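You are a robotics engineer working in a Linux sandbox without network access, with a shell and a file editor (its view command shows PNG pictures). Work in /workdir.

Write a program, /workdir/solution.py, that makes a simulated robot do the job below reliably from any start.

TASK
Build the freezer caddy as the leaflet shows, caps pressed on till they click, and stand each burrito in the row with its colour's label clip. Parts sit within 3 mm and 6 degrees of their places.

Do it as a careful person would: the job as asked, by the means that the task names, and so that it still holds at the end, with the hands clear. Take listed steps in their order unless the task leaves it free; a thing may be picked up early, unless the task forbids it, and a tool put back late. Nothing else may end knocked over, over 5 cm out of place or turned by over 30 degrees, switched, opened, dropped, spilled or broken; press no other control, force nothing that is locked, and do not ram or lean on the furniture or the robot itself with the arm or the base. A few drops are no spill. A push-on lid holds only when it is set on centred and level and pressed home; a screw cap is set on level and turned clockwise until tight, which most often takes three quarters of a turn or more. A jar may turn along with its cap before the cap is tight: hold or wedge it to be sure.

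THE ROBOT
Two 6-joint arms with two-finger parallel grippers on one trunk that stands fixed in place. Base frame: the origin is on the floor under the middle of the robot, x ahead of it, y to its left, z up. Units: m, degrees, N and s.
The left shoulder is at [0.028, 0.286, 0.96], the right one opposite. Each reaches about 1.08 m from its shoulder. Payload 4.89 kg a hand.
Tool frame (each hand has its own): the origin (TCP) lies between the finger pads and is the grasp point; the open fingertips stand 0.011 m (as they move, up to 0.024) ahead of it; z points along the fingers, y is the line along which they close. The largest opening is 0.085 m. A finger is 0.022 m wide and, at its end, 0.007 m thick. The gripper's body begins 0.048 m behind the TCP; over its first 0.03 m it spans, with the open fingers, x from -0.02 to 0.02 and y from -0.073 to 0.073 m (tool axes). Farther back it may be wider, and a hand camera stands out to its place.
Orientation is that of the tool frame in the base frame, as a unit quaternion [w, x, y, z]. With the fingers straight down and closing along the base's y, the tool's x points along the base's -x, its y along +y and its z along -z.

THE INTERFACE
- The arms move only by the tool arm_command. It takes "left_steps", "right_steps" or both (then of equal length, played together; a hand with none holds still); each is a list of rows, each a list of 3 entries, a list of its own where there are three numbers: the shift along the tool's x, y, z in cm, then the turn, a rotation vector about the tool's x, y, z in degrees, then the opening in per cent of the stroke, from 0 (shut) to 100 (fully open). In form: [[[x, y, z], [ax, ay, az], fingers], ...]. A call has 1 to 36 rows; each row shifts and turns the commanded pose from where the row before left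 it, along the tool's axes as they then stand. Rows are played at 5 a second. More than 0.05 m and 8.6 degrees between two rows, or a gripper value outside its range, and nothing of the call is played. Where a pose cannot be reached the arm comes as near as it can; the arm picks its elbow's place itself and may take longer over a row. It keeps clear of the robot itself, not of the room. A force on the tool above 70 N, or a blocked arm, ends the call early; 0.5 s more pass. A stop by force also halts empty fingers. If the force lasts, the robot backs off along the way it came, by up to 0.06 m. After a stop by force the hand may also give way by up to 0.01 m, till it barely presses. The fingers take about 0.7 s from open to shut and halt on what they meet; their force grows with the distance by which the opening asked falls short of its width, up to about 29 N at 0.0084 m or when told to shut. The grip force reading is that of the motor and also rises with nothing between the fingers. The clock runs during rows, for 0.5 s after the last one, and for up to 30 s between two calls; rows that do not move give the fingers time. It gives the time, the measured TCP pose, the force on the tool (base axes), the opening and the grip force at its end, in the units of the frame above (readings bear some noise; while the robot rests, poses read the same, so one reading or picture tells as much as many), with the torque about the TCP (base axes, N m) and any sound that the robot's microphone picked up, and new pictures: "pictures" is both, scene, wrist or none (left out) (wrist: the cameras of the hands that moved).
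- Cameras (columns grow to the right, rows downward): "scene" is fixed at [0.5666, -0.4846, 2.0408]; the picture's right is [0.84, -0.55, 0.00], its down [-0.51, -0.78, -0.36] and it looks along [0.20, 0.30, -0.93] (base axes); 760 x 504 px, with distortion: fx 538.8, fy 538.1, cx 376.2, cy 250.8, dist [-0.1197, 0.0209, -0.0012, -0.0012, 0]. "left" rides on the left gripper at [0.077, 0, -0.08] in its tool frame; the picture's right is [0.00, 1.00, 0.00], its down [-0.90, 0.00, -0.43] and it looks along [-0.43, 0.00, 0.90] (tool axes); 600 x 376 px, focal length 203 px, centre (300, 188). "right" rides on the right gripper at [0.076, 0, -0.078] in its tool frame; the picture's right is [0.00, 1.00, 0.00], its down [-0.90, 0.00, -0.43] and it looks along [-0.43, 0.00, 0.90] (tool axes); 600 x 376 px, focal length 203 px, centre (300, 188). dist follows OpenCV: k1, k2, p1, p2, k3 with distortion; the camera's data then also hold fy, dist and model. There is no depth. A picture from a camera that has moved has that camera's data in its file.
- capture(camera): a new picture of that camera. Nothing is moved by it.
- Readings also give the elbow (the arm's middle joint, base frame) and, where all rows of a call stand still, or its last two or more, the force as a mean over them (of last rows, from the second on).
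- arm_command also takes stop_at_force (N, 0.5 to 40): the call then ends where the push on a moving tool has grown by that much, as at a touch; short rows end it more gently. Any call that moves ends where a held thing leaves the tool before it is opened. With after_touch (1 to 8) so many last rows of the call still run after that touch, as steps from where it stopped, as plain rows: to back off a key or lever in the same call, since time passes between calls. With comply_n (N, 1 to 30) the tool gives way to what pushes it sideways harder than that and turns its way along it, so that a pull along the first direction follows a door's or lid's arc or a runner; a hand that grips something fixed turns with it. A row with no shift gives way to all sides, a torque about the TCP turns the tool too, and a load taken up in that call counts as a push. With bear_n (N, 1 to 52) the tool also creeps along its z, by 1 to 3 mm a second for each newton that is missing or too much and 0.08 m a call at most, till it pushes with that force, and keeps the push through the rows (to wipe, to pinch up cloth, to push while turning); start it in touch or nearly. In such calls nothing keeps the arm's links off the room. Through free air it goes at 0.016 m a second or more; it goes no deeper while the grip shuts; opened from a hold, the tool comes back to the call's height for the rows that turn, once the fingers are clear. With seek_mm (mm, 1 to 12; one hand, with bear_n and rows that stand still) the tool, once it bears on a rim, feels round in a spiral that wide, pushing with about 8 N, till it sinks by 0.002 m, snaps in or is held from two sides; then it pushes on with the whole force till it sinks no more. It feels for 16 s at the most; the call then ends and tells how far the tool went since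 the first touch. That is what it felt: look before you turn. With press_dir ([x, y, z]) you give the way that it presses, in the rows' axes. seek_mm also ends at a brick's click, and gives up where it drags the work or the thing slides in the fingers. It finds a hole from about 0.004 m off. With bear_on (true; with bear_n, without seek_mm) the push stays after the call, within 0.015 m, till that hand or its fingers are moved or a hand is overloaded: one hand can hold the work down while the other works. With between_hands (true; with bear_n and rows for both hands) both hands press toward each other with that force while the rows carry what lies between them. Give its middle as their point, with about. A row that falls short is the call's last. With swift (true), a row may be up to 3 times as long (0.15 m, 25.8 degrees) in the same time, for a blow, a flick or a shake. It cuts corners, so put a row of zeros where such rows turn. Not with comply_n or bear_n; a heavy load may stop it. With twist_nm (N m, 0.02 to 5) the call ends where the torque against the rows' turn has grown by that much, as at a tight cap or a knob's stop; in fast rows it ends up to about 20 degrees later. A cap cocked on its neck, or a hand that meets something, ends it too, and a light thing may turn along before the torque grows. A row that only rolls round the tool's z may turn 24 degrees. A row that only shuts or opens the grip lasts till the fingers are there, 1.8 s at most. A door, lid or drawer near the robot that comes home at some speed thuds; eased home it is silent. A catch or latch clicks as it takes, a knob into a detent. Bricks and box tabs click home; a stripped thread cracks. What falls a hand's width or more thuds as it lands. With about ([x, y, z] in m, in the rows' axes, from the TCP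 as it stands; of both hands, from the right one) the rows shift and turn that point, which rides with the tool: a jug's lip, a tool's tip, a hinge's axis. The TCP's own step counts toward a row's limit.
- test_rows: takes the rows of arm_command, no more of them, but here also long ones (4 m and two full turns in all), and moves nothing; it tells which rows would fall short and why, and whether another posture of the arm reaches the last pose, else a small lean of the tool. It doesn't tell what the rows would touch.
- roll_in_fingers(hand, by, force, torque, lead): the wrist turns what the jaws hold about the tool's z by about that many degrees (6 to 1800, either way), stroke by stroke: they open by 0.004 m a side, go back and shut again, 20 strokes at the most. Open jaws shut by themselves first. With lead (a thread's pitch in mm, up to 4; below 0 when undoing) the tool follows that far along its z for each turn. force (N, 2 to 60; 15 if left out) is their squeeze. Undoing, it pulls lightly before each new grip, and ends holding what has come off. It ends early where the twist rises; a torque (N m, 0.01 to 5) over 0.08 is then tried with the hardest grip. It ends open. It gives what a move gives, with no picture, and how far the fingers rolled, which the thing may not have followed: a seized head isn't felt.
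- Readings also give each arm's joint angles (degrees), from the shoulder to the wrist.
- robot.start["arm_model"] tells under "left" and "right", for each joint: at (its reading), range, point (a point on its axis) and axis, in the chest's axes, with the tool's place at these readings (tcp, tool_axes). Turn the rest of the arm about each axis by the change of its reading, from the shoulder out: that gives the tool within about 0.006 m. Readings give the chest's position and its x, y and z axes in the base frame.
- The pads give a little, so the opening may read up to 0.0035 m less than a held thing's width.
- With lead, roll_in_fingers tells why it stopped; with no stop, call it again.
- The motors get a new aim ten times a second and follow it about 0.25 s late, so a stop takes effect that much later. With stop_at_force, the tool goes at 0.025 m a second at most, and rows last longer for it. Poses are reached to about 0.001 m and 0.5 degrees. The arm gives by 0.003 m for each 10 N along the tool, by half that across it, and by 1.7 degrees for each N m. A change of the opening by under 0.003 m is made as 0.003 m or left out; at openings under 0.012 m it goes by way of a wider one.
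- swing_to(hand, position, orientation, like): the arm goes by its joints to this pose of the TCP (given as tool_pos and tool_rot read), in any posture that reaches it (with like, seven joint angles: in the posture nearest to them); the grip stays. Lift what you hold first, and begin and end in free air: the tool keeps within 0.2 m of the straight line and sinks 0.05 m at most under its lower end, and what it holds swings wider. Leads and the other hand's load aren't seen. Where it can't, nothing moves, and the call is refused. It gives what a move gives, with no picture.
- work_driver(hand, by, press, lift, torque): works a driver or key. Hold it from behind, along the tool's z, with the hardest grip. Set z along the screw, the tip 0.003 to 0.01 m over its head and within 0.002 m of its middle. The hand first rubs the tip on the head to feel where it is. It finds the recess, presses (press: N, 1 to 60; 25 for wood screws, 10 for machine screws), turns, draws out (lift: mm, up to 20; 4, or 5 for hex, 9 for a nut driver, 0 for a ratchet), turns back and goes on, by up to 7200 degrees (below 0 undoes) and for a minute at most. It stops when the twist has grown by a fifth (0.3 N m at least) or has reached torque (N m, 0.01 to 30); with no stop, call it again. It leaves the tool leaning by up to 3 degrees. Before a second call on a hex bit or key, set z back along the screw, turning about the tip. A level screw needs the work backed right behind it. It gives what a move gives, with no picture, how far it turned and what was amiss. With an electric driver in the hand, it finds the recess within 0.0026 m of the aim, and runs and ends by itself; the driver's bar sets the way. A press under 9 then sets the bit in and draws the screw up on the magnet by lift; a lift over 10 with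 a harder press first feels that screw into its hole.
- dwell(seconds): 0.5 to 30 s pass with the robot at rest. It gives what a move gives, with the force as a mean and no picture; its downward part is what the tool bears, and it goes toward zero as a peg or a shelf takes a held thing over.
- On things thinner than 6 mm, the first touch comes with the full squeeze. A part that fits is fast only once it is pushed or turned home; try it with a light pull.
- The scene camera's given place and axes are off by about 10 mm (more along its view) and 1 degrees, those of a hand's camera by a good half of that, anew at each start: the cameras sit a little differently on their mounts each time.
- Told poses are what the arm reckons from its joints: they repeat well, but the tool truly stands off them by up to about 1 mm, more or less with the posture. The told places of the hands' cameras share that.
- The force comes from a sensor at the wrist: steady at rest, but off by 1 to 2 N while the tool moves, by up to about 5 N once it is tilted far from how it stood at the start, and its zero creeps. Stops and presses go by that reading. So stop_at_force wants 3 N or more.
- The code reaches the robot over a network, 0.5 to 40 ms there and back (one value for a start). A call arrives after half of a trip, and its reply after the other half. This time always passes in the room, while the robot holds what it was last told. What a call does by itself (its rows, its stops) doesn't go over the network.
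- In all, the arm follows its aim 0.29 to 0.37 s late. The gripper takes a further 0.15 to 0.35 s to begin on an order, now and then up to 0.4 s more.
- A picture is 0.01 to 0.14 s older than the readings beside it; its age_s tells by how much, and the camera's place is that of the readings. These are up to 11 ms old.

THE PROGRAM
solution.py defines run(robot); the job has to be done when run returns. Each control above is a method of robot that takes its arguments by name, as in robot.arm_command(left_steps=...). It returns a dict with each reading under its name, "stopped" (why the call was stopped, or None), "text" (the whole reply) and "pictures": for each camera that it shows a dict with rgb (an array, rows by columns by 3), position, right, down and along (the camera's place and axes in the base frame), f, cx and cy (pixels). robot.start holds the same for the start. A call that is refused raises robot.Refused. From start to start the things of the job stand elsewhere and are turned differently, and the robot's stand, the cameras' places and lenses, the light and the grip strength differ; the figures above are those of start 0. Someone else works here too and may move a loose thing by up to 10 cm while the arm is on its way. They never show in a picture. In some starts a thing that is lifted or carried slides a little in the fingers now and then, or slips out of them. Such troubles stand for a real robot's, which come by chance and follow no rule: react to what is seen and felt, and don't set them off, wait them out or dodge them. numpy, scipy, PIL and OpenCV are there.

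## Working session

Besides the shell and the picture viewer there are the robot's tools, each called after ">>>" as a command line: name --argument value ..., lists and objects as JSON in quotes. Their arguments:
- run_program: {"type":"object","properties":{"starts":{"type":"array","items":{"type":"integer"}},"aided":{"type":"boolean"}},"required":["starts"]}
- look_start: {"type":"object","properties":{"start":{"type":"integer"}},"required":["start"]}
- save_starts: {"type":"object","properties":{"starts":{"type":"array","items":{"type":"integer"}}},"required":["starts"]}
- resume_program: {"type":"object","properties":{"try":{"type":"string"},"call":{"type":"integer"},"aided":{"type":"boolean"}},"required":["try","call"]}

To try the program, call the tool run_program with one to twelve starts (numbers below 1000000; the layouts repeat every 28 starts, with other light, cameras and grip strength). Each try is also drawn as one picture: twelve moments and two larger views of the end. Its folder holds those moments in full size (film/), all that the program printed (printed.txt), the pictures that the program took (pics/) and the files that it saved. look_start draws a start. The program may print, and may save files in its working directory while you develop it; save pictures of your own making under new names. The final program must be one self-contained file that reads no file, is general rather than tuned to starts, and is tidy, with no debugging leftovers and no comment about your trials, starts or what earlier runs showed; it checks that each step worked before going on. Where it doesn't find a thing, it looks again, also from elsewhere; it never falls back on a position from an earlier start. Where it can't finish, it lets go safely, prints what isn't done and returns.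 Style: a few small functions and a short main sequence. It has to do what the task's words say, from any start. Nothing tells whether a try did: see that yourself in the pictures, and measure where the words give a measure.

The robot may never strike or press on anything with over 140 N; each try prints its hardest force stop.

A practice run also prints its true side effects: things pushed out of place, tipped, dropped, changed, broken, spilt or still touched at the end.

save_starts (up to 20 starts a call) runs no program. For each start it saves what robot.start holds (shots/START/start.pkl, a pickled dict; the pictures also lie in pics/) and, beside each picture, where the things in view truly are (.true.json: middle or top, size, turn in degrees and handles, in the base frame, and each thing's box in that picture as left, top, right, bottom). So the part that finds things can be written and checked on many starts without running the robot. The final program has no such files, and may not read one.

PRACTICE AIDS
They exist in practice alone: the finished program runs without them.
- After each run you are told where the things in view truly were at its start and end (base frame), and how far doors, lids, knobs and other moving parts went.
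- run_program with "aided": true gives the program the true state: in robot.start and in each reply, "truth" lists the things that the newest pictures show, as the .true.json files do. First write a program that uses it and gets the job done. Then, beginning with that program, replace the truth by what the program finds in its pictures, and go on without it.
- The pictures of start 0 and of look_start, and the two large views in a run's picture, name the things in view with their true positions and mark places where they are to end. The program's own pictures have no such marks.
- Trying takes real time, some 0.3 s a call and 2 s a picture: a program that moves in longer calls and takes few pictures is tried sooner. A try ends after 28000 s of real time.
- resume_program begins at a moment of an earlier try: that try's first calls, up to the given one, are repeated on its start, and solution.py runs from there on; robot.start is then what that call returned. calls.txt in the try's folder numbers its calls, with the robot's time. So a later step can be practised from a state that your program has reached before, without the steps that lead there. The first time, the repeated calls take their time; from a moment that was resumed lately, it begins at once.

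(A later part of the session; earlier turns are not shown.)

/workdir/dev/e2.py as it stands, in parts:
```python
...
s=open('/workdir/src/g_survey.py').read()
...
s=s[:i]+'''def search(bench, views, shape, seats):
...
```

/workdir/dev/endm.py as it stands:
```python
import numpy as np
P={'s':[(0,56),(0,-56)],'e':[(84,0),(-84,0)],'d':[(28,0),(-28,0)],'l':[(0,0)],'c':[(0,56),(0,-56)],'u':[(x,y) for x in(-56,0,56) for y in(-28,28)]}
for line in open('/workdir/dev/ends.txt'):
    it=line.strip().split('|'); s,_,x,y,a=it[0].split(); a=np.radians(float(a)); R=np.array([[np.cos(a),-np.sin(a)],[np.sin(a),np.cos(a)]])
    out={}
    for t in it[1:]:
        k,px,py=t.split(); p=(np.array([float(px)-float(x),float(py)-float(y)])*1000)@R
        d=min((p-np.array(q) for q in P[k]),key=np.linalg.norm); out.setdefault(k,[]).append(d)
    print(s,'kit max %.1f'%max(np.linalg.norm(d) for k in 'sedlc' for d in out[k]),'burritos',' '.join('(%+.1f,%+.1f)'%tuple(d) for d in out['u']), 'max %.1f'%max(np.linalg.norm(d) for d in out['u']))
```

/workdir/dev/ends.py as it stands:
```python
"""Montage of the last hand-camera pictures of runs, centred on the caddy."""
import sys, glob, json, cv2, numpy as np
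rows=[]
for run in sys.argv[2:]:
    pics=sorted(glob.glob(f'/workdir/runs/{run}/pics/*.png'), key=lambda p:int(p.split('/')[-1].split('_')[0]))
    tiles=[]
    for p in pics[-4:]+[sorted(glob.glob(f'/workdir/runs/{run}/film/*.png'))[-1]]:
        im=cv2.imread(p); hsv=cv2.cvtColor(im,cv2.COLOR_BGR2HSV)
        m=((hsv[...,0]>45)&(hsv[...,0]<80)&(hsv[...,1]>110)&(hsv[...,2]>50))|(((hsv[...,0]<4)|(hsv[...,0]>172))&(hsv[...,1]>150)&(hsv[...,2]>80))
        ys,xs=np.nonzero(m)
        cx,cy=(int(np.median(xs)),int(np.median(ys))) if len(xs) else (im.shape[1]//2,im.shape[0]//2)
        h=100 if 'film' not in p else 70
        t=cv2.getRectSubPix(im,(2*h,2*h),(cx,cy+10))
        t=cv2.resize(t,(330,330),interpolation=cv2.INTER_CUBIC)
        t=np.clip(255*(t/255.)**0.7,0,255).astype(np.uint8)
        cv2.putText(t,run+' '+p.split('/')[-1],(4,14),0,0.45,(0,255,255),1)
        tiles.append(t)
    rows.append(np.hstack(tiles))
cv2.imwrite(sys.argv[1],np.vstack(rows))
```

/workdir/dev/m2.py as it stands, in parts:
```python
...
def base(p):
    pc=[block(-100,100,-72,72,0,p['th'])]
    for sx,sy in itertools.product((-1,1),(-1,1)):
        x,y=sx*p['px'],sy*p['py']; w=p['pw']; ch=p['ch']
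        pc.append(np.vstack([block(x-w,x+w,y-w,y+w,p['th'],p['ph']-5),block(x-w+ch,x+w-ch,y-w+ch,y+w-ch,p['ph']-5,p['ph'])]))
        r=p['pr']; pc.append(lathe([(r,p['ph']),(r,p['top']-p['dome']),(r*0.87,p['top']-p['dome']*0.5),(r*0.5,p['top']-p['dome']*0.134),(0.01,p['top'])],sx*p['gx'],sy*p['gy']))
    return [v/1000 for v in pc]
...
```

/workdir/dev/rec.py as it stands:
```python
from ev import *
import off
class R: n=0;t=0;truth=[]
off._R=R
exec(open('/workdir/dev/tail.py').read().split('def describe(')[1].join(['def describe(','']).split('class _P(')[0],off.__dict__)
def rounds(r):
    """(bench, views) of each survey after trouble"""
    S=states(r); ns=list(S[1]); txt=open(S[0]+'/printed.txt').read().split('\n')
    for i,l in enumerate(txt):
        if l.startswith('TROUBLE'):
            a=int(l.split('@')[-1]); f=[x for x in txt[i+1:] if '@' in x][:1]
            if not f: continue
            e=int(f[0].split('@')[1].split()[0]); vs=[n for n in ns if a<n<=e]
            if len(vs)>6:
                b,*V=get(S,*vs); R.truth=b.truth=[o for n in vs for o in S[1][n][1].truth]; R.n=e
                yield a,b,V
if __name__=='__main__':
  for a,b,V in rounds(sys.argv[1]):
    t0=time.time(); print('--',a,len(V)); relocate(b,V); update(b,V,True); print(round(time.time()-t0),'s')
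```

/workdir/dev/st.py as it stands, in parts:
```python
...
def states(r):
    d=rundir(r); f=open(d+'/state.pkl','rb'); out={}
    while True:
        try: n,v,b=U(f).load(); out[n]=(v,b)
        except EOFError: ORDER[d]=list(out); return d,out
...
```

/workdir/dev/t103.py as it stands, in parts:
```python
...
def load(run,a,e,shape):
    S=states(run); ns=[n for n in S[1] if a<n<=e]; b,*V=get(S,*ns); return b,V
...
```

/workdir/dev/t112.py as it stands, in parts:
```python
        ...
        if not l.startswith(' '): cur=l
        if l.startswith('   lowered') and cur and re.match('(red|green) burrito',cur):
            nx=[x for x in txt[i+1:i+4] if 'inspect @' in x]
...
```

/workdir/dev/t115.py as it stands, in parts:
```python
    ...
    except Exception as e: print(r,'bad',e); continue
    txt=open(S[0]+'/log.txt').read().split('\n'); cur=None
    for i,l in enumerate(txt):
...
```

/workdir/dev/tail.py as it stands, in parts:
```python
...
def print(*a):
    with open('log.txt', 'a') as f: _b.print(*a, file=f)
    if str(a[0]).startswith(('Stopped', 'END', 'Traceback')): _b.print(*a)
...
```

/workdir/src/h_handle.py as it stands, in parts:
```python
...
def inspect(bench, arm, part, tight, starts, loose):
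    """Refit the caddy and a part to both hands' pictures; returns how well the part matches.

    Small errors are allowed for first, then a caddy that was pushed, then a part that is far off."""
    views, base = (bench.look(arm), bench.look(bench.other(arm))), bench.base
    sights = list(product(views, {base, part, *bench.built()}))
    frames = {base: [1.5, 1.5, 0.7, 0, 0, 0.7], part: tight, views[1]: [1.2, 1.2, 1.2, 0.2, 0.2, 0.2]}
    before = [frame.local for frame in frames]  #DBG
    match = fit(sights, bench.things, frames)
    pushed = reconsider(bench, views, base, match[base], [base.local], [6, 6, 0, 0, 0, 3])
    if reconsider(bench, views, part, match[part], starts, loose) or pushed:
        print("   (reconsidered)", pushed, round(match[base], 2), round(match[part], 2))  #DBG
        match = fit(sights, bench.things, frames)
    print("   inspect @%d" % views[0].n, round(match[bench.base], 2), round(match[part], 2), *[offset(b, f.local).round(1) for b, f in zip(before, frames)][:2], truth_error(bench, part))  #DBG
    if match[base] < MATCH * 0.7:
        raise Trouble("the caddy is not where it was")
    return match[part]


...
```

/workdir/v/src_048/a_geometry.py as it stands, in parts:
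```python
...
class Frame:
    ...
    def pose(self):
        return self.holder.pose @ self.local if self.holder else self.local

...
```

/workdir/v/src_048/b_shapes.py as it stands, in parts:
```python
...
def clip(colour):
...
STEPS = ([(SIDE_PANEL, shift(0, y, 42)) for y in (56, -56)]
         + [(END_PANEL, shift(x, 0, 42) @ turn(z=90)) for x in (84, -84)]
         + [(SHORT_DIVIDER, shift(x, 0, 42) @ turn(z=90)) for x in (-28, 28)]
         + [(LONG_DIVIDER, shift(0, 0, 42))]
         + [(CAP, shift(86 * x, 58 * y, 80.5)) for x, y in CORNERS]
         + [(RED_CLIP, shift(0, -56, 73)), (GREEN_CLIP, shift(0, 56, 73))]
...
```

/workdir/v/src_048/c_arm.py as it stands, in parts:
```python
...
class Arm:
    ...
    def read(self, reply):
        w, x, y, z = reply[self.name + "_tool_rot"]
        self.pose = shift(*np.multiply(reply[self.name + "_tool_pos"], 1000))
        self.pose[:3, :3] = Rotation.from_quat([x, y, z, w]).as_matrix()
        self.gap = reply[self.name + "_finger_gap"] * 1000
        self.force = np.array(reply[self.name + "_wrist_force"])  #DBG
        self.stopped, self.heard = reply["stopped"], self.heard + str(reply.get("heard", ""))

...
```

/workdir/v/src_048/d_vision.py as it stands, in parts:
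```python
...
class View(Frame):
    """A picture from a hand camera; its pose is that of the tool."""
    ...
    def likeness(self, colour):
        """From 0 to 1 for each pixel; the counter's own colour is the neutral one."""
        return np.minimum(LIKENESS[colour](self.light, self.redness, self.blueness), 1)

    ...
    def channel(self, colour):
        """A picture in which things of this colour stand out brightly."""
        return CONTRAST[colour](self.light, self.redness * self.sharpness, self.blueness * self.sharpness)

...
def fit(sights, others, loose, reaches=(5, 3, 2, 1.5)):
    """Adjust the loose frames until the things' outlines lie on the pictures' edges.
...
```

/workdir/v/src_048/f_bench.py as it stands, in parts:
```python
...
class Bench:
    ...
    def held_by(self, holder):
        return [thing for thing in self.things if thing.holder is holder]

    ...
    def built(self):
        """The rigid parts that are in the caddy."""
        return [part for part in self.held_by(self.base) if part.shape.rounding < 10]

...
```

>>> run_program --starts '[200,202,210,213,216]' --aided false

```text
start 200: the program ran to its end; ended at 1348 s after 510 calls; force stops 0; side effects: none; picture: runs/048_start200/film.png
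truly, at the start (base frame, m): caddy base middle [0.775, 0.08, 0.951], turned -72.0 degrees; side panel middle [0.687, 0.288, 0.948], turned -72.0 degrees; end panel middle [0.592, 0.258, 0.948], turned -72.0 degrees; short divider middle [0.777, -0.155, 0.948], turned -72.0 degrees; side panel middle [0.735, 0.304, 0.948], turned -72.0 degrees; end panel middle [0.64, 0.273, 0.948], turned -72.0 degrees; short divider middle [0.825, -0.14, 0.948], turned -72.0 degrees; long divider middle [0.872, -0.125, 0.948], turned -72.0 degrees; label clip middle [0.687, -0.082, 0.927], turned 80.0 degrees; frozen burrito middle [0.541, 0.402, 0.931], turned -2.0 degrees; frozen burrito middle [0.611, 0.442, 0.931], turned 19.0 degrees; frozen burrito middle [0.805, 0.491, 0.931], turned 50.0 degrees; label clip middle [0.969, -0.246, 0.927], turned -42.0 degrees; frozen burrito middle [0.78, -0.333, 0.931], turned 13.0 degrees; frozen burrito middle [0.852, -0.31, 0.931], turned -161.0 degrees; frozen burrito middle [0.928, -0.287, 0.931], turned -152.0 degrees
truly, at the end (base frame, m): caddy base middle [0.773, 0.078, 0.951], turned -72.0 degrees; side panel middle [0.826, 0.095, 0.952], turned -72.0 degrees; end panel middle [0.798, -0.003, 0.952], turned -162.0 degrees; short divider middle [0.764, 0.104, 0.952], turned 18.0 degrees; side panel middle [0.719, 0.061, 0.952], turned -72.0 degrees; end panel middle [0.747, 0.158, 0.952], turned 18.0 degrees; short divider middle [0.781, 0.051, 0.952], turned 18.0 degrees; long divider middle [0.773, 0.077, 0.952], turned -72.0 degrees; label clip middle [0.718, 0.061, 0.983], turned 108.0 degrees; frozen burrito middle [0.746, 0.068, 0.977], turned -27.0 degrees; frozen burrito middle [0.763, 0.016, 0.977], turned 17.0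 degrees; frozen burrito middle [0.73, 0.122, 0.977], turned -41.0 degrees; label clip middle [0.826, 0.096, 0.983], turned 108.0 degrees; frozen burrito middle [0.785, 0.143, 0.977], turned 33.0 degrees; frozen burrito middle [0.799, 0.086, 0.977], turned 48.0 degrees; frozen burrito middle [0.815, 0.033, 0.977], turned 61.0 degrees

start 202: the program ran to its end; ended at 1849 s after 642 calls; force stops 0; side effects: none; picture: runs/048_start202/film.png
truly, at the start (base frame, m): caddy base middle [0.81, -0.026, 0.951], turned -72.0 degrees; side panel middle [0.723, 0.182, 0.948], turned -72.0 degrees; end panel middle [0.627, 0.152, 0.948], turned -72.0 degrees; short divider middle [0.813, -0.261, 0.948], turned -72.0 degrees; side panel middle [0.77, 0.198, 0.948], turned -72.0 degrees; end panel middle [0.675, 0.167, 0.948], turned -72.0 degrees; short divider middle [0.86, -0.246, 0.948], turned -72.0 degrees; long divider middle [0.908, -0.231, 0.948], turned -72.0 degrees; label clip middle [0.718, -0.134, 0.927], turned -55.0 degrees; frozen burrito middle [0.592, 0.294, 0.931], turned 29.0 degrees; frozen burrito middle [0.646, 0.336, 0.931], turned 19.0 degrees; frozen burrito middle [0.9, 0.369, 0.931], turned 10.0 degrees; label clip middle [0.922, -0.506, 0.927], turned 19.0 degrees; frozen burrito middle [0.815, -0.439, 0.931], turned 13.0 degrees; frozen burrito middle [0.887, -0.416, 0.931], turned -161.0 degrees; frozen burrito middle [1.069, -0.386, 0.931], turned -169.0 degrees
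truly, at the end (base frame, m): caddy base middle [0.809, -0.027, 0.951], turned -72.0 degrees; side panel middle [0.863, -0.009, 0.952], turned -72.0 degrees; short divider middle [0.801, 0.0, 0.952], turned 18.0 degrees; side panel middle [0.756, -0.044, 0.952], turned -72.0 degrees; end panel middle [0.784, 0.053, 0.952], turned 18.0 degrees; short divider middle [0.818, -0.053, 0.952], turned 18.0 degrees; long divider middle [0.81, -0.027, 0.952], turned 108.0 degrees; label clip middle [0.756, -0.044, 0.983], turned -72.0 degrees; frozen burrito middle [0.766, 0.016, 0.977], turned -42.0 degrees; frozen burrito middle [0.783, -0.035, 0.977], turned -28.0 degrees; frozen burrito middle [0.801, -0.086, 0.977], turned 17.0 degrees; frozen burrito middle [0.819, 0.035, 0.977], turned 18.0 degrees; frozen burrito middle [0.837, -0.018, 0.977], turned 47.0 degrees; frozen burrito middle [0.854, -0.072, 0.977], turned -27.0 degrees; post cap middle [0.781, -0.127, 0.992], turned -100.0 degrees; post cap middle [0.838, 0.073, 0.992], turned -42.0 degrees

start 210: the program ran to its end; ended at 1335 s after 508 calls; force stops 0; side effects: none; picture: runs/048_start210/film.png
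truly, at the start (base frame, m): caddy base middle [0.81, 0.116, 0.951], turned -72.0 degrees; side panel middle [0.723, 0.324, 0.948], turned -72.0 degrees; end panel middle [0.627, 0.293, 0.948], turned -72.0 degrees; short divider middle [0.813, -0.12, 0.948], turned -72.0 degrees; side panel middle [0.77, 0.339, 0.948], turned -72.0 degrees; end panel middle [0.675, 0.309, 0.948], turned -72.0 degrees; short divider middle [0.86, -0.105, 0.948], turned -72.0 degrees; long divider middle [0.908, -0.089, 0.948], turned -72.0 degrees; label clip middle [0.745, -0.149, 0.935], turned -99.0 degrees; frozen burrito middle [0.578, 0.445, 0.931], turned 14.0 degrees; frozen burrito middle [0.773, 0.521, 0.931], turned 45.0 degrees; frozen burrito middle [0.676, 0.492, 0.931], turned 32.0 degrees; label clip middle [0.694, -0.054, 0.927], turned 161.0 degrees; frozen burrito middle [0.83, -0.311, 0.931], turned 21.0 degrees; frozen burrito middle [0.887, -0.274, 0.931], turned -161.0 degrees; frozen burrito middle [1.053, -0.196, 0.931], turned -159.0 degrees
truly, at the end (base frame, m): caddy base middle [0.811, 0.116, 0.951], turned -72.0 degrees; side panel middle [0.865, 0.133, 0.952], turned -72.0 degrees; end panel middle [0.785, 0.196, 0.952], turned 18.0 degrees; short divider middle [0.803, 0.142, 0.952], turned 18.0 degrees; side panel middle [0.758, 0.098, 0.952], turned -72.0 degrees; end panel middle [0.837, 0.036, 0.952], turned 18.0 degrees; short divider middle [0.82, 0.089, 0.952], turned -162.0 degrees; long divider middle [0.812, 0.115, 0.952], turned -72.0 degrees; label clip middle [0.758, 0.098, 0.983], turned -72.0 degrees; frozen burrito middle [0.802, 0.054, 0.977], turned 17.0 degrees; frozen burrito middle [0.767, 0.158, 0.977], turned -27.0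 degrees; frozen burrito middle [0.785, 0.107, 0.977], turned -27.0 degrees; label clip middle [0.865, 0.132, 0.983], turned 108.0 degrees; frozen burrito middle [0.822, 0.178, 0.977], turned 34.0 degrees; frozen burrito middle [0.837, 0.124, 0.977], turned 63.0 degrees; frozen burrito middle [0.853, 0.07, 0.977], turned 65.0 degrees

start 213: the program ran to its end; ended at 1338 s after 502 calls; force stops 0; side effects: none; picture: runs/048_start213/film.png
truly, at the start (base frame, m): caddy base middle [0.775, 0.08, 0.951], turned -72.0 degrees; side panel middle [0.687, 0.289, 0.948], turned -72.0 degrees; end panel middle [0.592, 0.258, 0.948], turned -72.0 degrees; short divider middle [0.777, -0.155, 0.948], turned -72.0 degrees; side panel middle [0.735, 0.304, 0.948], turned -72.0 degrees; end panel middle [0.64, 0.273, 0.948], turned -72.0 degrees; short divider middle [0.825, -0.14, 0.948], turned -72.0 degrees; long divider middle [0.872, -0.125, 0.948], turned -72.0 degrees; label clip middle [0.946, -0.049, 0.927], turned -58.0 degrees; frozen burrito middle [0.538, 0.419, 0.931], turned 14.0 degrees; frozen burrito middle [0.61, 0.442, 0.931], turned 19.0 degrees; frozen burrito middle [0.749, 0.463, 0.931], turned 29.0 degrees; label clip middle [0.68, -0.195, 0.915], turned -86.0 degrees; frozen burrito middle [0.78, -0.333, 0.931], turned 13.0 degrees; frozen burrito middle [0.852, -0.31, 0.931], turned -161.0 degrees; frozen burrito middle [0.963, -0.248, 0.931], turned -173.0 degrees
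truly, at the end (base frame, m): caddy base middle [0.775, 0.081, 0.951], turned -72.0 degrees; side panel middle [0.828, 0.098, 0.952], turned -72.0 degrees; end panel middle [0.801, 0.001, 0.952], turned -162.0 degrees; short divider middle [0.766, 0.108, 0.952], turned 18.0 degrees; side panel middle [0.721, 0.063, 0.952], turned -72.0 degrees; end panel middle [0.749, 0.161, 0.952], turned 18.0 degrees; short divider middle [0.783, 0.055, 0.952], turned 18.0 degrees; long divider middle [0.775, 0.082, 0.952], turned -72.0 degrees; label clip middle [0.721, 0.063, 0.983], turned -72.0 degrees; frozen burrito middle [0.766, 0.019, 0.977], turned 17.0 degrees; frozen burrito middle [0.73, 0.125, 0.977], turned -43.0 degrees; frozen burrito middle [0.748, 0.072, 0.977], turned -27.0 degrees; frozen burrito middle [0.784, 0.141, 0.977], turned 33.0 degrees; frozen burrito middle [0.802, 0.09, 0.977], turned 49.0 degrees; frozen burrito middle [0.819, 0.037, 0.977], turned 35.0 degrees; post cap middle [0.746, -0.019, 0.992], turned -47.0 degrees

start 216: the program ran to its end; ended at 1245 s after 478 calls; force stops 0; side effects: none; picture: runs/048_start216/film.png
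truly, at the start (base frame, m): caddy base middle [0.775, 0.151, 0.951], turned -72.0 degrees; side panel middle [0.687, 0.359, 0.948], turned -72.0 degrees; end panel middle [0.592, 0.329, 0.948], turned -72.0 degrees; short divider middle [0.777, -0.085, 0.948], turned -72.0 degrees; side panel middle [0.735, 0.375, 0.948], turned -72.0 degrees; end panel middle [0.64, 0.344, 0.948], turned -72.0 degrees; short divider middle [0.825, -0.069, 0.948], turned -72.0 degrees; long divider middle [0.872, -0.054, 0.948], turned -72.0 degrees; label clip middle [0.678, -0.036, 0.927], turned -74.0 degrees; frozen burrito middle [0.538, 0.49, 0.931], turned 14.0 degrees; frozen burrito middle [0.61, 0.513, 0.931], turned 19.0 degrees; frozen burrito middle [0.815, 0.583, 0.931], turned 1.0 degrees; label clip middle [0.987, -0.063, 0.927], turned 169.0 degrees; frozen burrito middle [0.78, -0.262, 0.931], turned 13.0 degrees; frozen burrito middle [0.852, -0.239, 0.931], turned -161.0 degrees; frozen burrito middle [0.963, -0.197, 0.931], turned -163.0 degrees
truly, at the end (base frame, m): caddy base middle [0.775, 0.151, 0.951], turned -72.0 degrees; side panel middle [0.829, 0.168, 0.952], turned -72.0 degrees; end panel middle [0.801, 0.071, 0.952], turned 18.0 degrees; short divider middle [0.766, 0.177, 0.952], turned 18.0 degrees; side panel middle [0.722, 0.134, 0.952], turned -72.0 degrees; end panel middle [0.749, 0.231, 0.952], turned 18.0 degrees; short divider middle [0.784, 0.124, 0.952], turned 18.0 degrees; long divider middle [0.775, 0.15, 0.952], turned -72.0 degrees; label clip middle [0.721, 0.133, 0.983], turned -72.0 degrees; frozen burrito middle [0.749, 0.142, 0.977], turned -28.0 degrees; frozen burrito middle [0.731, 0.195, 0.977], turned -42.0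 degrees; frozen burrito middle [0.768, 0.09, 0.977], turned 18.0 degrees; label clip middle [0.829, 0.168, 0.983], turned 108.0 degrees; frozen burrito middle [0.785, 0.213, 0.977], turned 18.0 degrees; frozen burrito middle [0.801, 0.16, 0.977], turned 63.0 degrees; frozen burrito middle [0.819, 0.108, 0.977], turned 60.0 degrees
```

```bash
cd /workdir; for s in 200 202 210 213 216; do cat runs/048_start$s/printed.txt; done
python dev/ends.py v/ends048.png 048_start200 048_start202 048_start210 048_start213 048_start216
cp dev/ends.txt dev/ends_044.txt; cat > dev/ends.txt <<'EOF'
200 b 0.773 0.078 -72|s 0.826 0.095|e 0.798 -0.003|d 0.764 0.104|s 0.719 0.061|e 0.747 0.158|d 0.781 0.051|l 0.773 0.077|c 0.718 0.061|u 0.746 0.068|u 0.763 0.016|u 0.73 0.122|c 0.826 0.096|u 0.785 0.143|u 0.799 0.086|u 0.815 0.033
202 b 0.809 -0.027 -72|s 0.863 -0.009|d 0.801 0.0|s 0.756 -0.044|e 0.784 0.053|d 0.818 -0.053|l 0.81 -0.027|c 0.756 -0.044|u 0.766 0.016|u 0.783 -0.035|u 0.801 -0.086|u 0.819 0.035|u 0.837 -0.018|u 0.854 -0.072
210 b 0.811 0.116 -72|s 0.865 0.133|e 0.785 0.196|d 0.803 0.142|s 0.758 0.098|e 0.837 0.036|d 0.82 0.089|l 0.812 0.115|c 0.758 0.098|u 0.802 0.054|u 0.767 0.158|u 0.785 0.107|c 0.865 0.132|u 0.822 0.178|u 0.837 0.124|u 0.853 0.07
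213 b 0.775 0.081 -72|s 0.828 0.098|e 0.801 0.001|d 0.766 0.108|s 0.721 0.063|e 0.749 0.161|d 0.783 0.055|l 0.775 0.082|c 0.721 0.063|u 0.766 0.019|u 0.73 0.125|u 0.748 0.072|u 0.784 0.141|u 0.802 0.09|u 0.819 0.037
216 b 0.775 0.151 -72|s 0.829 0.168|e 0.801 0.071|d 0.766 0.177|s 0.722 0.134|e 0.749 0.231|d 0.784 0.124|l 0.775 0.15|c 0.721 0.133|u 0.749 0.142|u 0.731 0.195|u 0.768 0.09|c 0.829 0.168|u 0.785 0.213|u 0.801 0.16|u 0.819 0.108
EOF
python dev/endm.py
```

```text
200 kit max 1.8 burritos (+1.2,-0.8) (-0.1,-0.7) (+0.9,+0.7) (-2.1,+3.5) (+0.4,-0.8) (-0.2,-2.0) max 4.1
202 kit max 1.0 burritos (+1.8,+0.4) (-0.4,+0.8) (-2.4,+2.2) (+0.1,+0.7) (+0.1,+1.4) (+0.7,+0.9) max 3.2
210 kit max 1.5 burritos (+0.2,+0.3) (+2.5,-0.9) (+0.5,+0.5) (+0.4,+1.6) (+0.4,-0.8) (+0.7,-2.3) max 2.6
213 kit max 1.0 burritos (+0.2,+0.3) (+0.2,-1.2) (+0.2,-0.5) (+1.7,-0.9) (-0.2,+0.5) (-0.6,+0.2) max 1.9
216 kit max 1.0 burritos (+0.5,+0.5) (+0.6,-0.2) (-0.1,+2.5) (+0.1,+0.7) (-0.5,-0.5) (-1.5,+0.6) max 2.5
```

View /workdir/v/ends048.png

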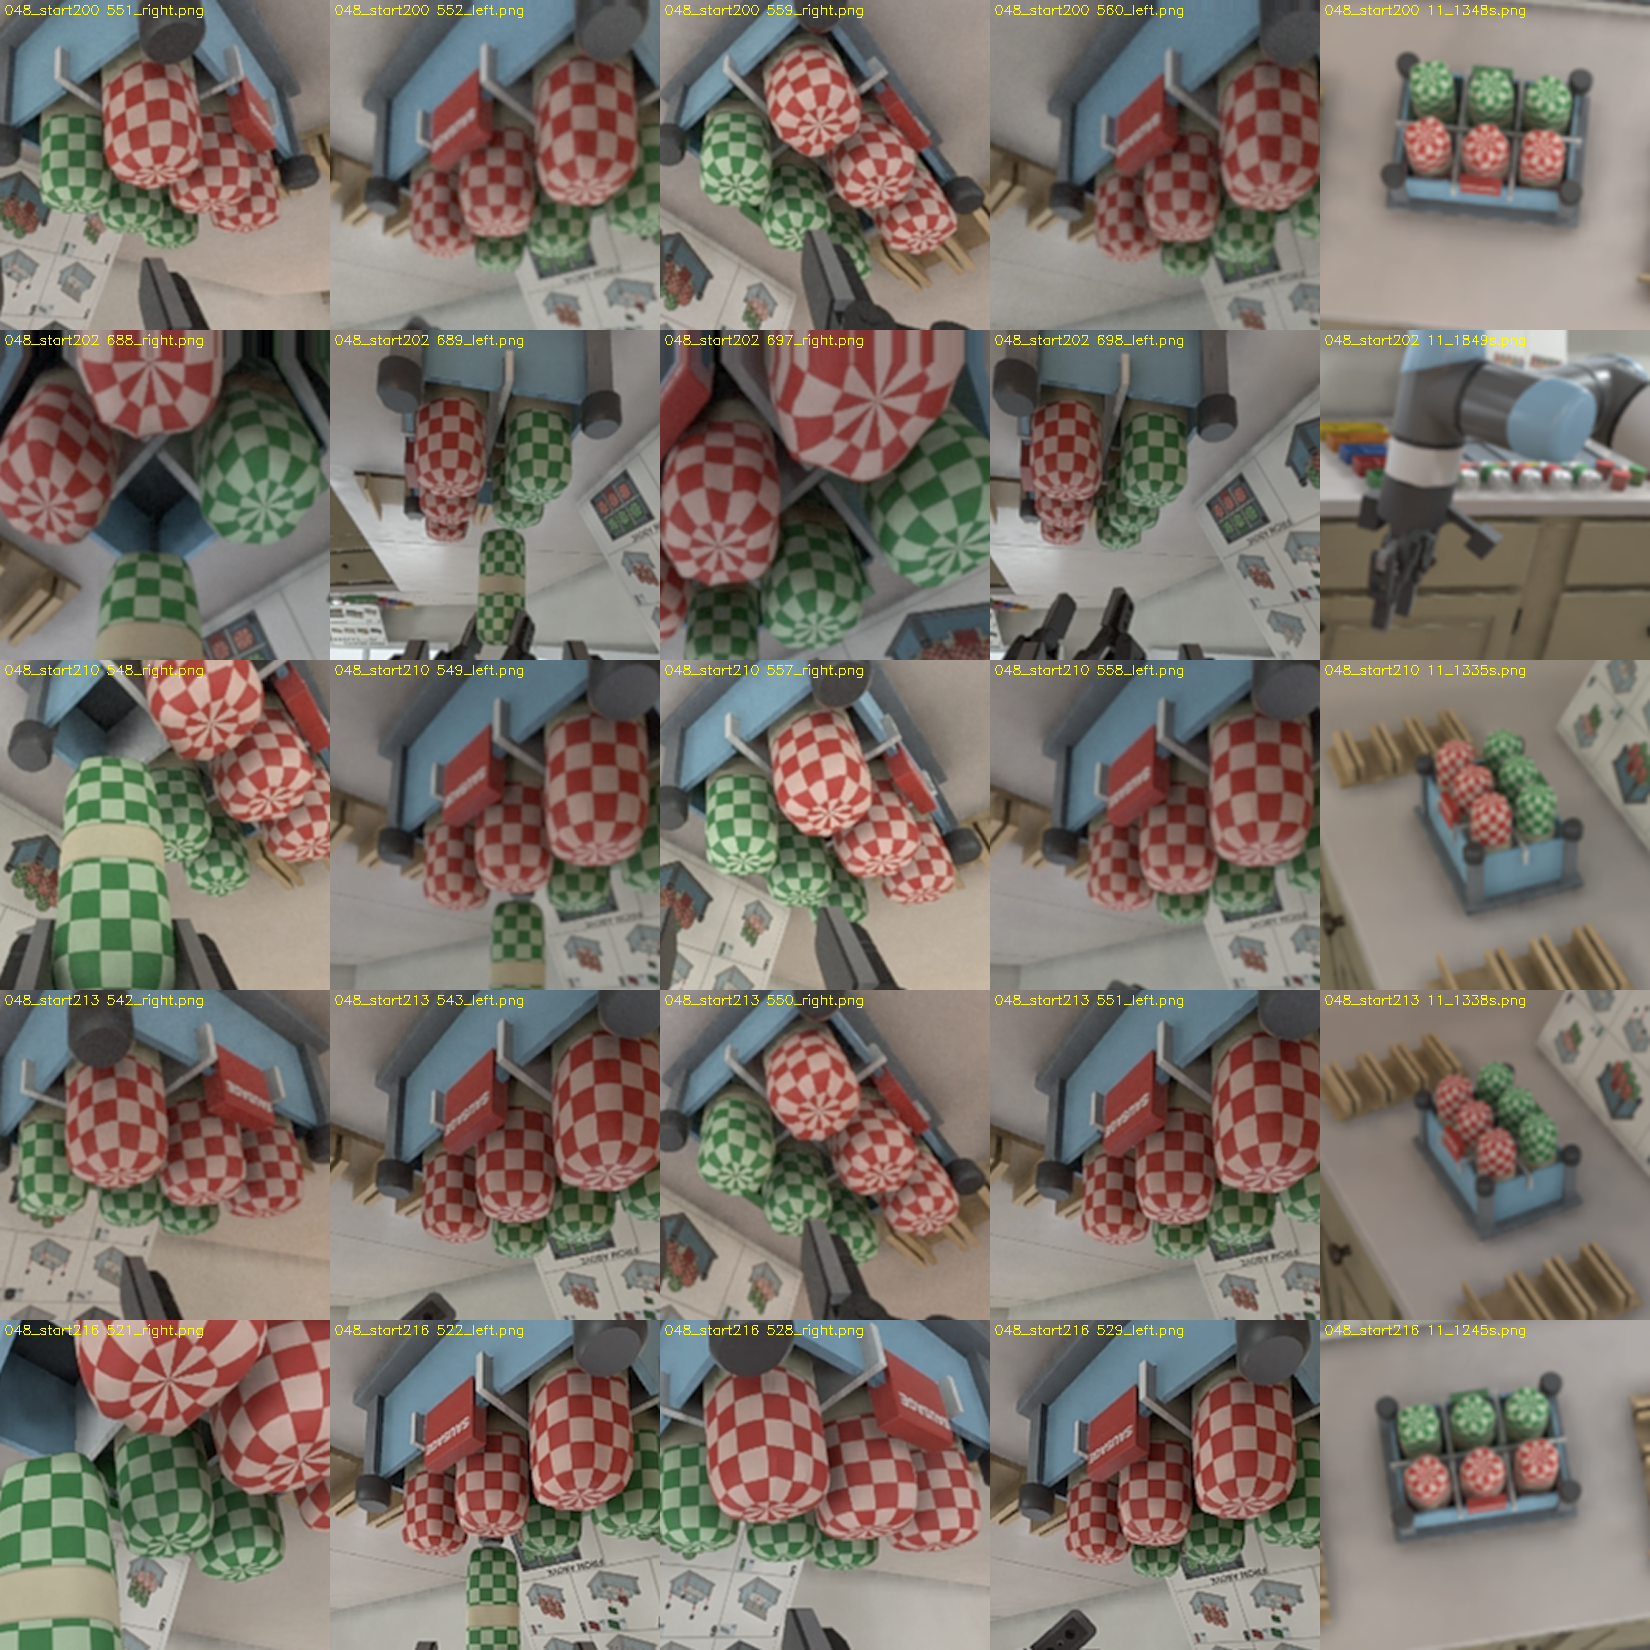

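```bash
cd /workdir && cat > dev/t116.py <<'EOF'
# collect the seat checks of burritos: score volumes of the star on top
from rec import *
import re,gc
off.print=lambda *a:None
rows=[]
order=[g for s,g in STEPS if 'burrito' in s.name]
for r in sys.argv[2:]:
    try: S=states(r)
    except Exception as e: print(r,'bad',e); continue
    txt=open(S[0]+'/log.txt').read().split('\n'); cur=None
    for i,l in enumerate(txt):
        if re.match('(red|green) |cap|MOVE|PASS',l): cur=l
        if l.startswith(('   lowered','   moved')) and cur and re.match('(red|green) burrito',cur):
            nx=[x for x in txt[i+1:i+4] if 'inspect @' in x]
            if not nx: continue
            n=int(nx[0].split('@')[1].split()[0])
            if n+1 not in S[1]: continue
            b,*V=get(S,n,n+1); base=b.base
            part=[t for t in b.held_by(base) if 'burrito' in t.shape.name]
            tr=S[1][n][1].truth+b.truth
            tb=[o for o in tr if o['name']=='caddy base']; tc=[o for o in tr if 'burrito' in o['name']]
            if not tb or not part: continue
            part=max(part,key=lambda t:np.argmin([norm((t.local-g)[:3,3]) for g in order])); k=int(np.argmin([norm((part.local-g)[:3,3]) for g in order])); goal=order[k]
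            Rm=base.pose[:3,:3]
            o=min(tc,key=lambda o:norm(((np.subtract(o['centre'],tb[0]['centre'])*1000)@Rm)[:2]-goal[:2,3]))
            true=((np.subtract(o['centre'],tb[0]['centre'])*1000)@Rm)[:2]-goal[:2,3]
            if norm(true)>9: continue
            frames={base:[1.5,1.5,.7,0,0,.7],part:[3,3,.7,.7,.7,1],V[1]:[1.2,1.2,1.2,.2,.2,.2]}
            m=fit(list(product(V,{base,part,*b.built()})),b.things,frames)
            rows.append(dict(r=r,n=n,k=k,true=true,outline=(part.local-goal)[:2,3],tilt=o['tilt'],goal=base.pose@goal,
                views=[dict(cam=v.camera,f=v.focal,c=v.centre,light=v.light.astype('f2')) for v in V]))
            for v in V: v.light=v.redness=v.blueness=v.sharpness=v.raw=None
            View.likeness.cache_clear(); View.channel.cache_clear()
    del S; gc.collect()
pickle.dump(rows,open(sys.argv[1],'wb'))
EOF
cd v && export OMP_NUM_THREADS=1 && (timeout 500 python ../dev/t116.py p1.pkl $(cd ../runs; ls -d 02[12]_* 046_* 036_*) & timeout 500 python ../dev/t116.py p2.pkl $(cd ../runs; ls -d 02[34]_* 047_*); wait); cat > ../dev/t117.py <<'EOF'
import pickle,numpy as np,cv2
from numpy.linalg import inv,norm
np.set_printoptions(precision=2,suppress=True,linewidth=200)
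rows=pickle.load(open('p1.pkl','rb'))+pickle.load(open('p2.pkl','rb'))
def samp(v,G,P):
    T=inv(v['cam'])@G; s=P@T[:3,:3].T+T[:3,3]; px=(s[...,:2]/s[...,2:]*v['f']+v['c']).astype('f4')
    return cv2.remap(v['light'].astype('f4'),px[...,0],px[...,1],cv2.INTER_LINEAR,borderMode=cv2.BORDER_REPLICATE)
if __name__=='__main__':
    print(len(rows)); g=np.arange(-24,24,.3); X,Y=np.meshgrid(g,-g); T=[]
    for r in rows[::7][:32]:
        P=np.dstack([X+r['true'][0],Y+r['true'][1],X*0+55])
        for v in r['views']:
            t=cv2.cvtColor(np.clip(samp(v,r['goal'],P)*200,0,255).astype('u1'),cv2.COLOR_GRAY2BGR); cv2.circle(t,(80,80),2,(0,0,255),-1); cv2.putText(t,'%d %d'%(r['k'],r['tilt']),(2,12),0,.4,(0,255,255)); T.append(t)
    T=T[:len(T)//8*8]; cv2.imwrite('poles.png',np.vstack([np.hstack(T[i:i+8]) for i in range(0,len(T),8)]))
EOF
python ../dev/t117.py
```

```text
216
```

View /workdir/v/poles.png

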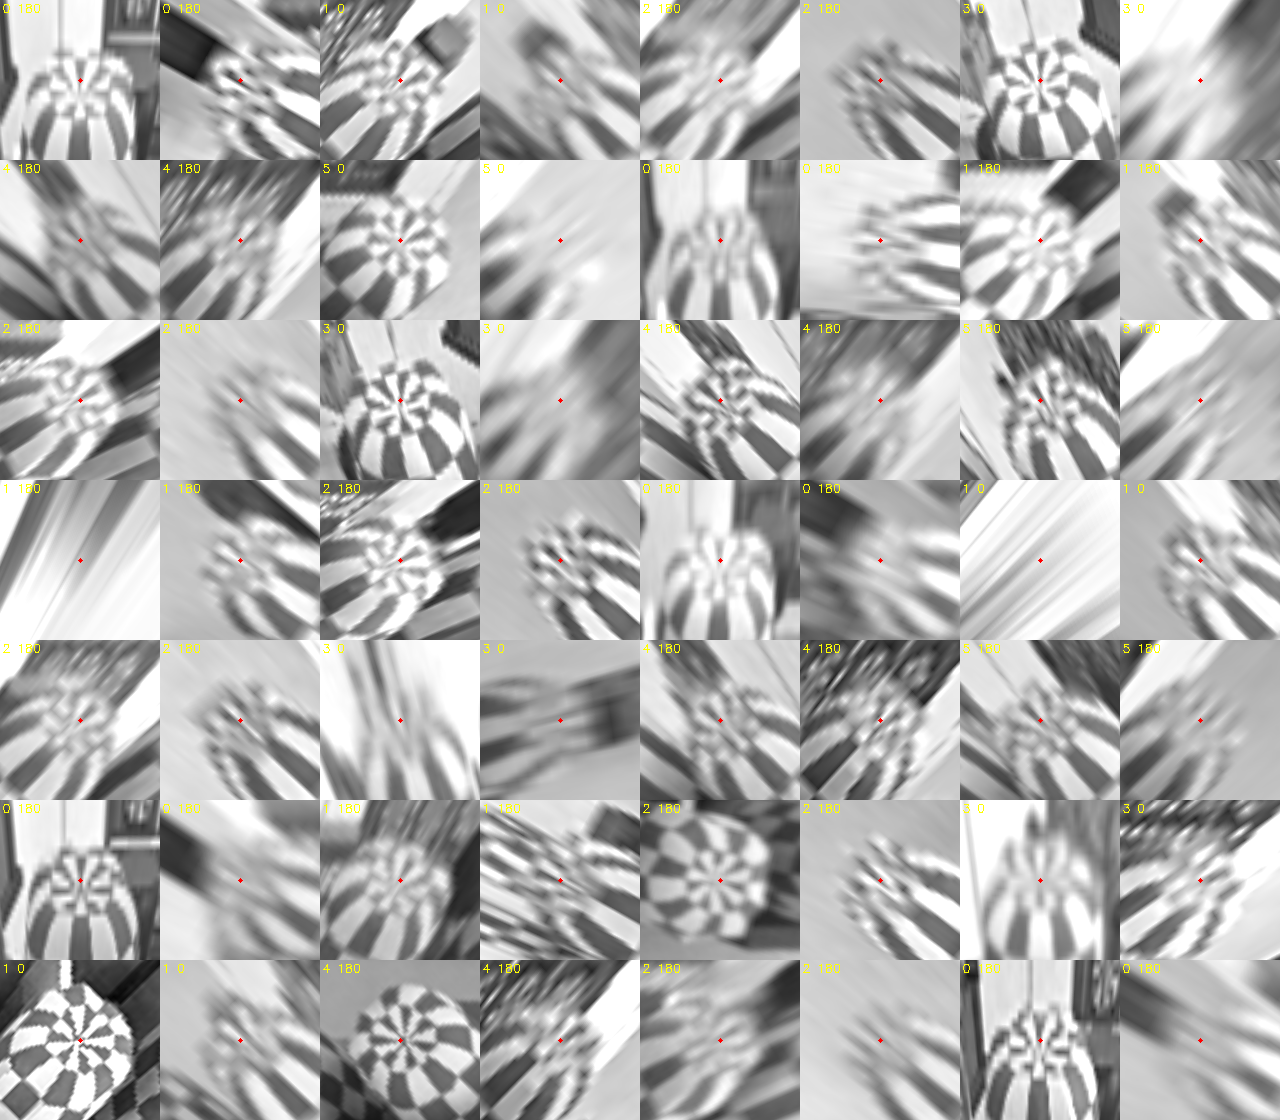

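```bash
cd /workdir && cmp solution.py v/final_3.py && echo same && wc solution.py && cat dev/ends.py | head -50 && tail -8 dev/ends.txt && cat dev/endm.py
```

```text
same
 1690 11323 86292 solution.py
"""Montage of the last hand-camera pictures of runs, centred on the caddy."""
import sys, glob, json, cv2, numpy as np
rows=[]
for run in sys.argv[2:]:
    pics=sorted(glob.glob(f'/workdir/runs/{run}/pics/*.png'), key=lambda p:int(p.split('/')[-1].split('_')[0]))
    tiles=[]
    for p in pics[-4:]+[sorted(glob.glob(f'/workdir/runs/{run}/film/*.png'))[-1]]:
        im=cv2.imread(p); hsv=cv2.cvtColor(im,cv2.COLOR_BGR2HSV)
        m=((hsv[...,0]>45)&(hsv[...,0]<80)&(hsv[...,1]>110)&(hsv[...,2]>50))|(((hsv[...,0]<4)|(hsv[...,0]>172))&(hsv[...,1]>150)&(hsv[...,2]>80))
        ys,xs=np.nonzero(m)
        cx,cy=(int(np.median(xs)),int(np.median(ys))) if len(xs) else (im.shape[1]//2,im.shape[0]//2)
        h=100 if 'film' not in p else 70
        t=cv2.getRectSubPix(im,(2*h,2*h),(cx,cy+10))
        t=cv2.resize(t,(330,330),interpolation=cv2.INTER_CUBIC)
        t=np.clip(255*(t/255.)**0.7,0,255).astype(np.uint8)
        cv2.putText(t,run+' '+p.split('/')[-1],(4,14),0,0.45,(0,255,255),1)
        tiles.append(t)
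    rows.append(np.hstack(tiles))
cv2.imwrite(sys.argv[1],np.vstack(rows))
200 b 0.773 0.078 -72|s 0.826 0.095|e 0.798 -0.003|d 0.764 0.104|s 0.719 0.061|e 0.747 0.158|d 0.781 0.051|l 0.773 0.077|c 0.718 0.061|u 0.746 0.068|u 0.763 0.016|u 0.73 0.122|c 0.826 0.096|u 0.785 0.143|u 0.799 0.086|u 0.815 0.033
202 b 0.809 -0.027 -72|s 0.863 -0.009|d 0.801 0.0|s 0.756 -0.044|e 0.784 0.053|d 0.818 -0.053|l 0.81 -0.027|c 0.756 -0.044|u 0.766 0.016|u 0.783 -0.035|u 0.801 -0.086|u 0.819 0.035|u 0.837 -0.018|u 0.854 -0.072
210 b 0.811 0.116 -72|s 0.865 0.133|e 0.785 0.196|d 0.803 0.142|s 0.758 0.098|e 0.837 0.036|d 0.82 0.089|l 0.812 0.115|c 0.758 0.098|u 0.802 0.054|u 0.767 0.158|u 0.785 0.107|c 0.865 0.132|u 0.822 0.178|u 0.837 0.124|u 0.853 0.07
213 b 0.775 0.081 -72|s 0.828 0.098|e 0.801 0.001|d 0.766 0.108|s 0.721 0.063|e 0.749 0.161|d 0.783 0.055|l 0.775 0.082|c 0.721 0.063|u 0.766 0.019|u 0.73 0.125|u 0.748 0.072|u 0.784 0.141|u 0.802 0.09|u 0.819 0.037
216 b 0.775 0.151 -72|s 0.829 0.168|e 0.801 0.071|d 0.766 0.177|s 0.722 0.134|e 0.749 0.231|d 0.784 0.124|l 0.775 0.15|c 0.721 0.133|u 0.749 0.142|u 0.731 0.195|u 0.768 0.09|c 0.829 0.168|u 0.785 0.213|u 0.801 0.16|u 0.819 0.108
import numpy as np
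P={'s':[(0,56),(0,-56)],'e':[(84,0),(-84,0)],'d':[(28,0),(-28,0)],'l':[(0,0)],'c':[(0,56),(0,-56)],'u':[(x,y) for x in(-56,0,56) for y in(-28,28)]}
for line in open('/workdir/dev/ends.txt'):
    it=line.strip().split('|'); s,_,x,y,a=it[0].split(); a=np.radians(float(a)); R=np.array([[np.cos(a),-np.sin(a)],[np.sin(a),np.cos(a)]])
    out={}
    for t in it[1:]:
        k,px,py=t.split(); p=(np.array([float(px)-float(x),float(py)-float(y)])*1000)@R
        d=min((p-np.array(q) for q in P[k]),key=np.linalg.norm); out.setdefault(k,[]).append(d)
    print(s,'kit max %.1f'%max(np.linalg.norm(d) for k in 'sedlc' for d in out[k]),'burritos',' '.join('(%+.1f,%+.1f)'%tuple(d) for d in out['u']), 'max %.1f'%max(np.linalg.norm(d) for d in out['u']))
```

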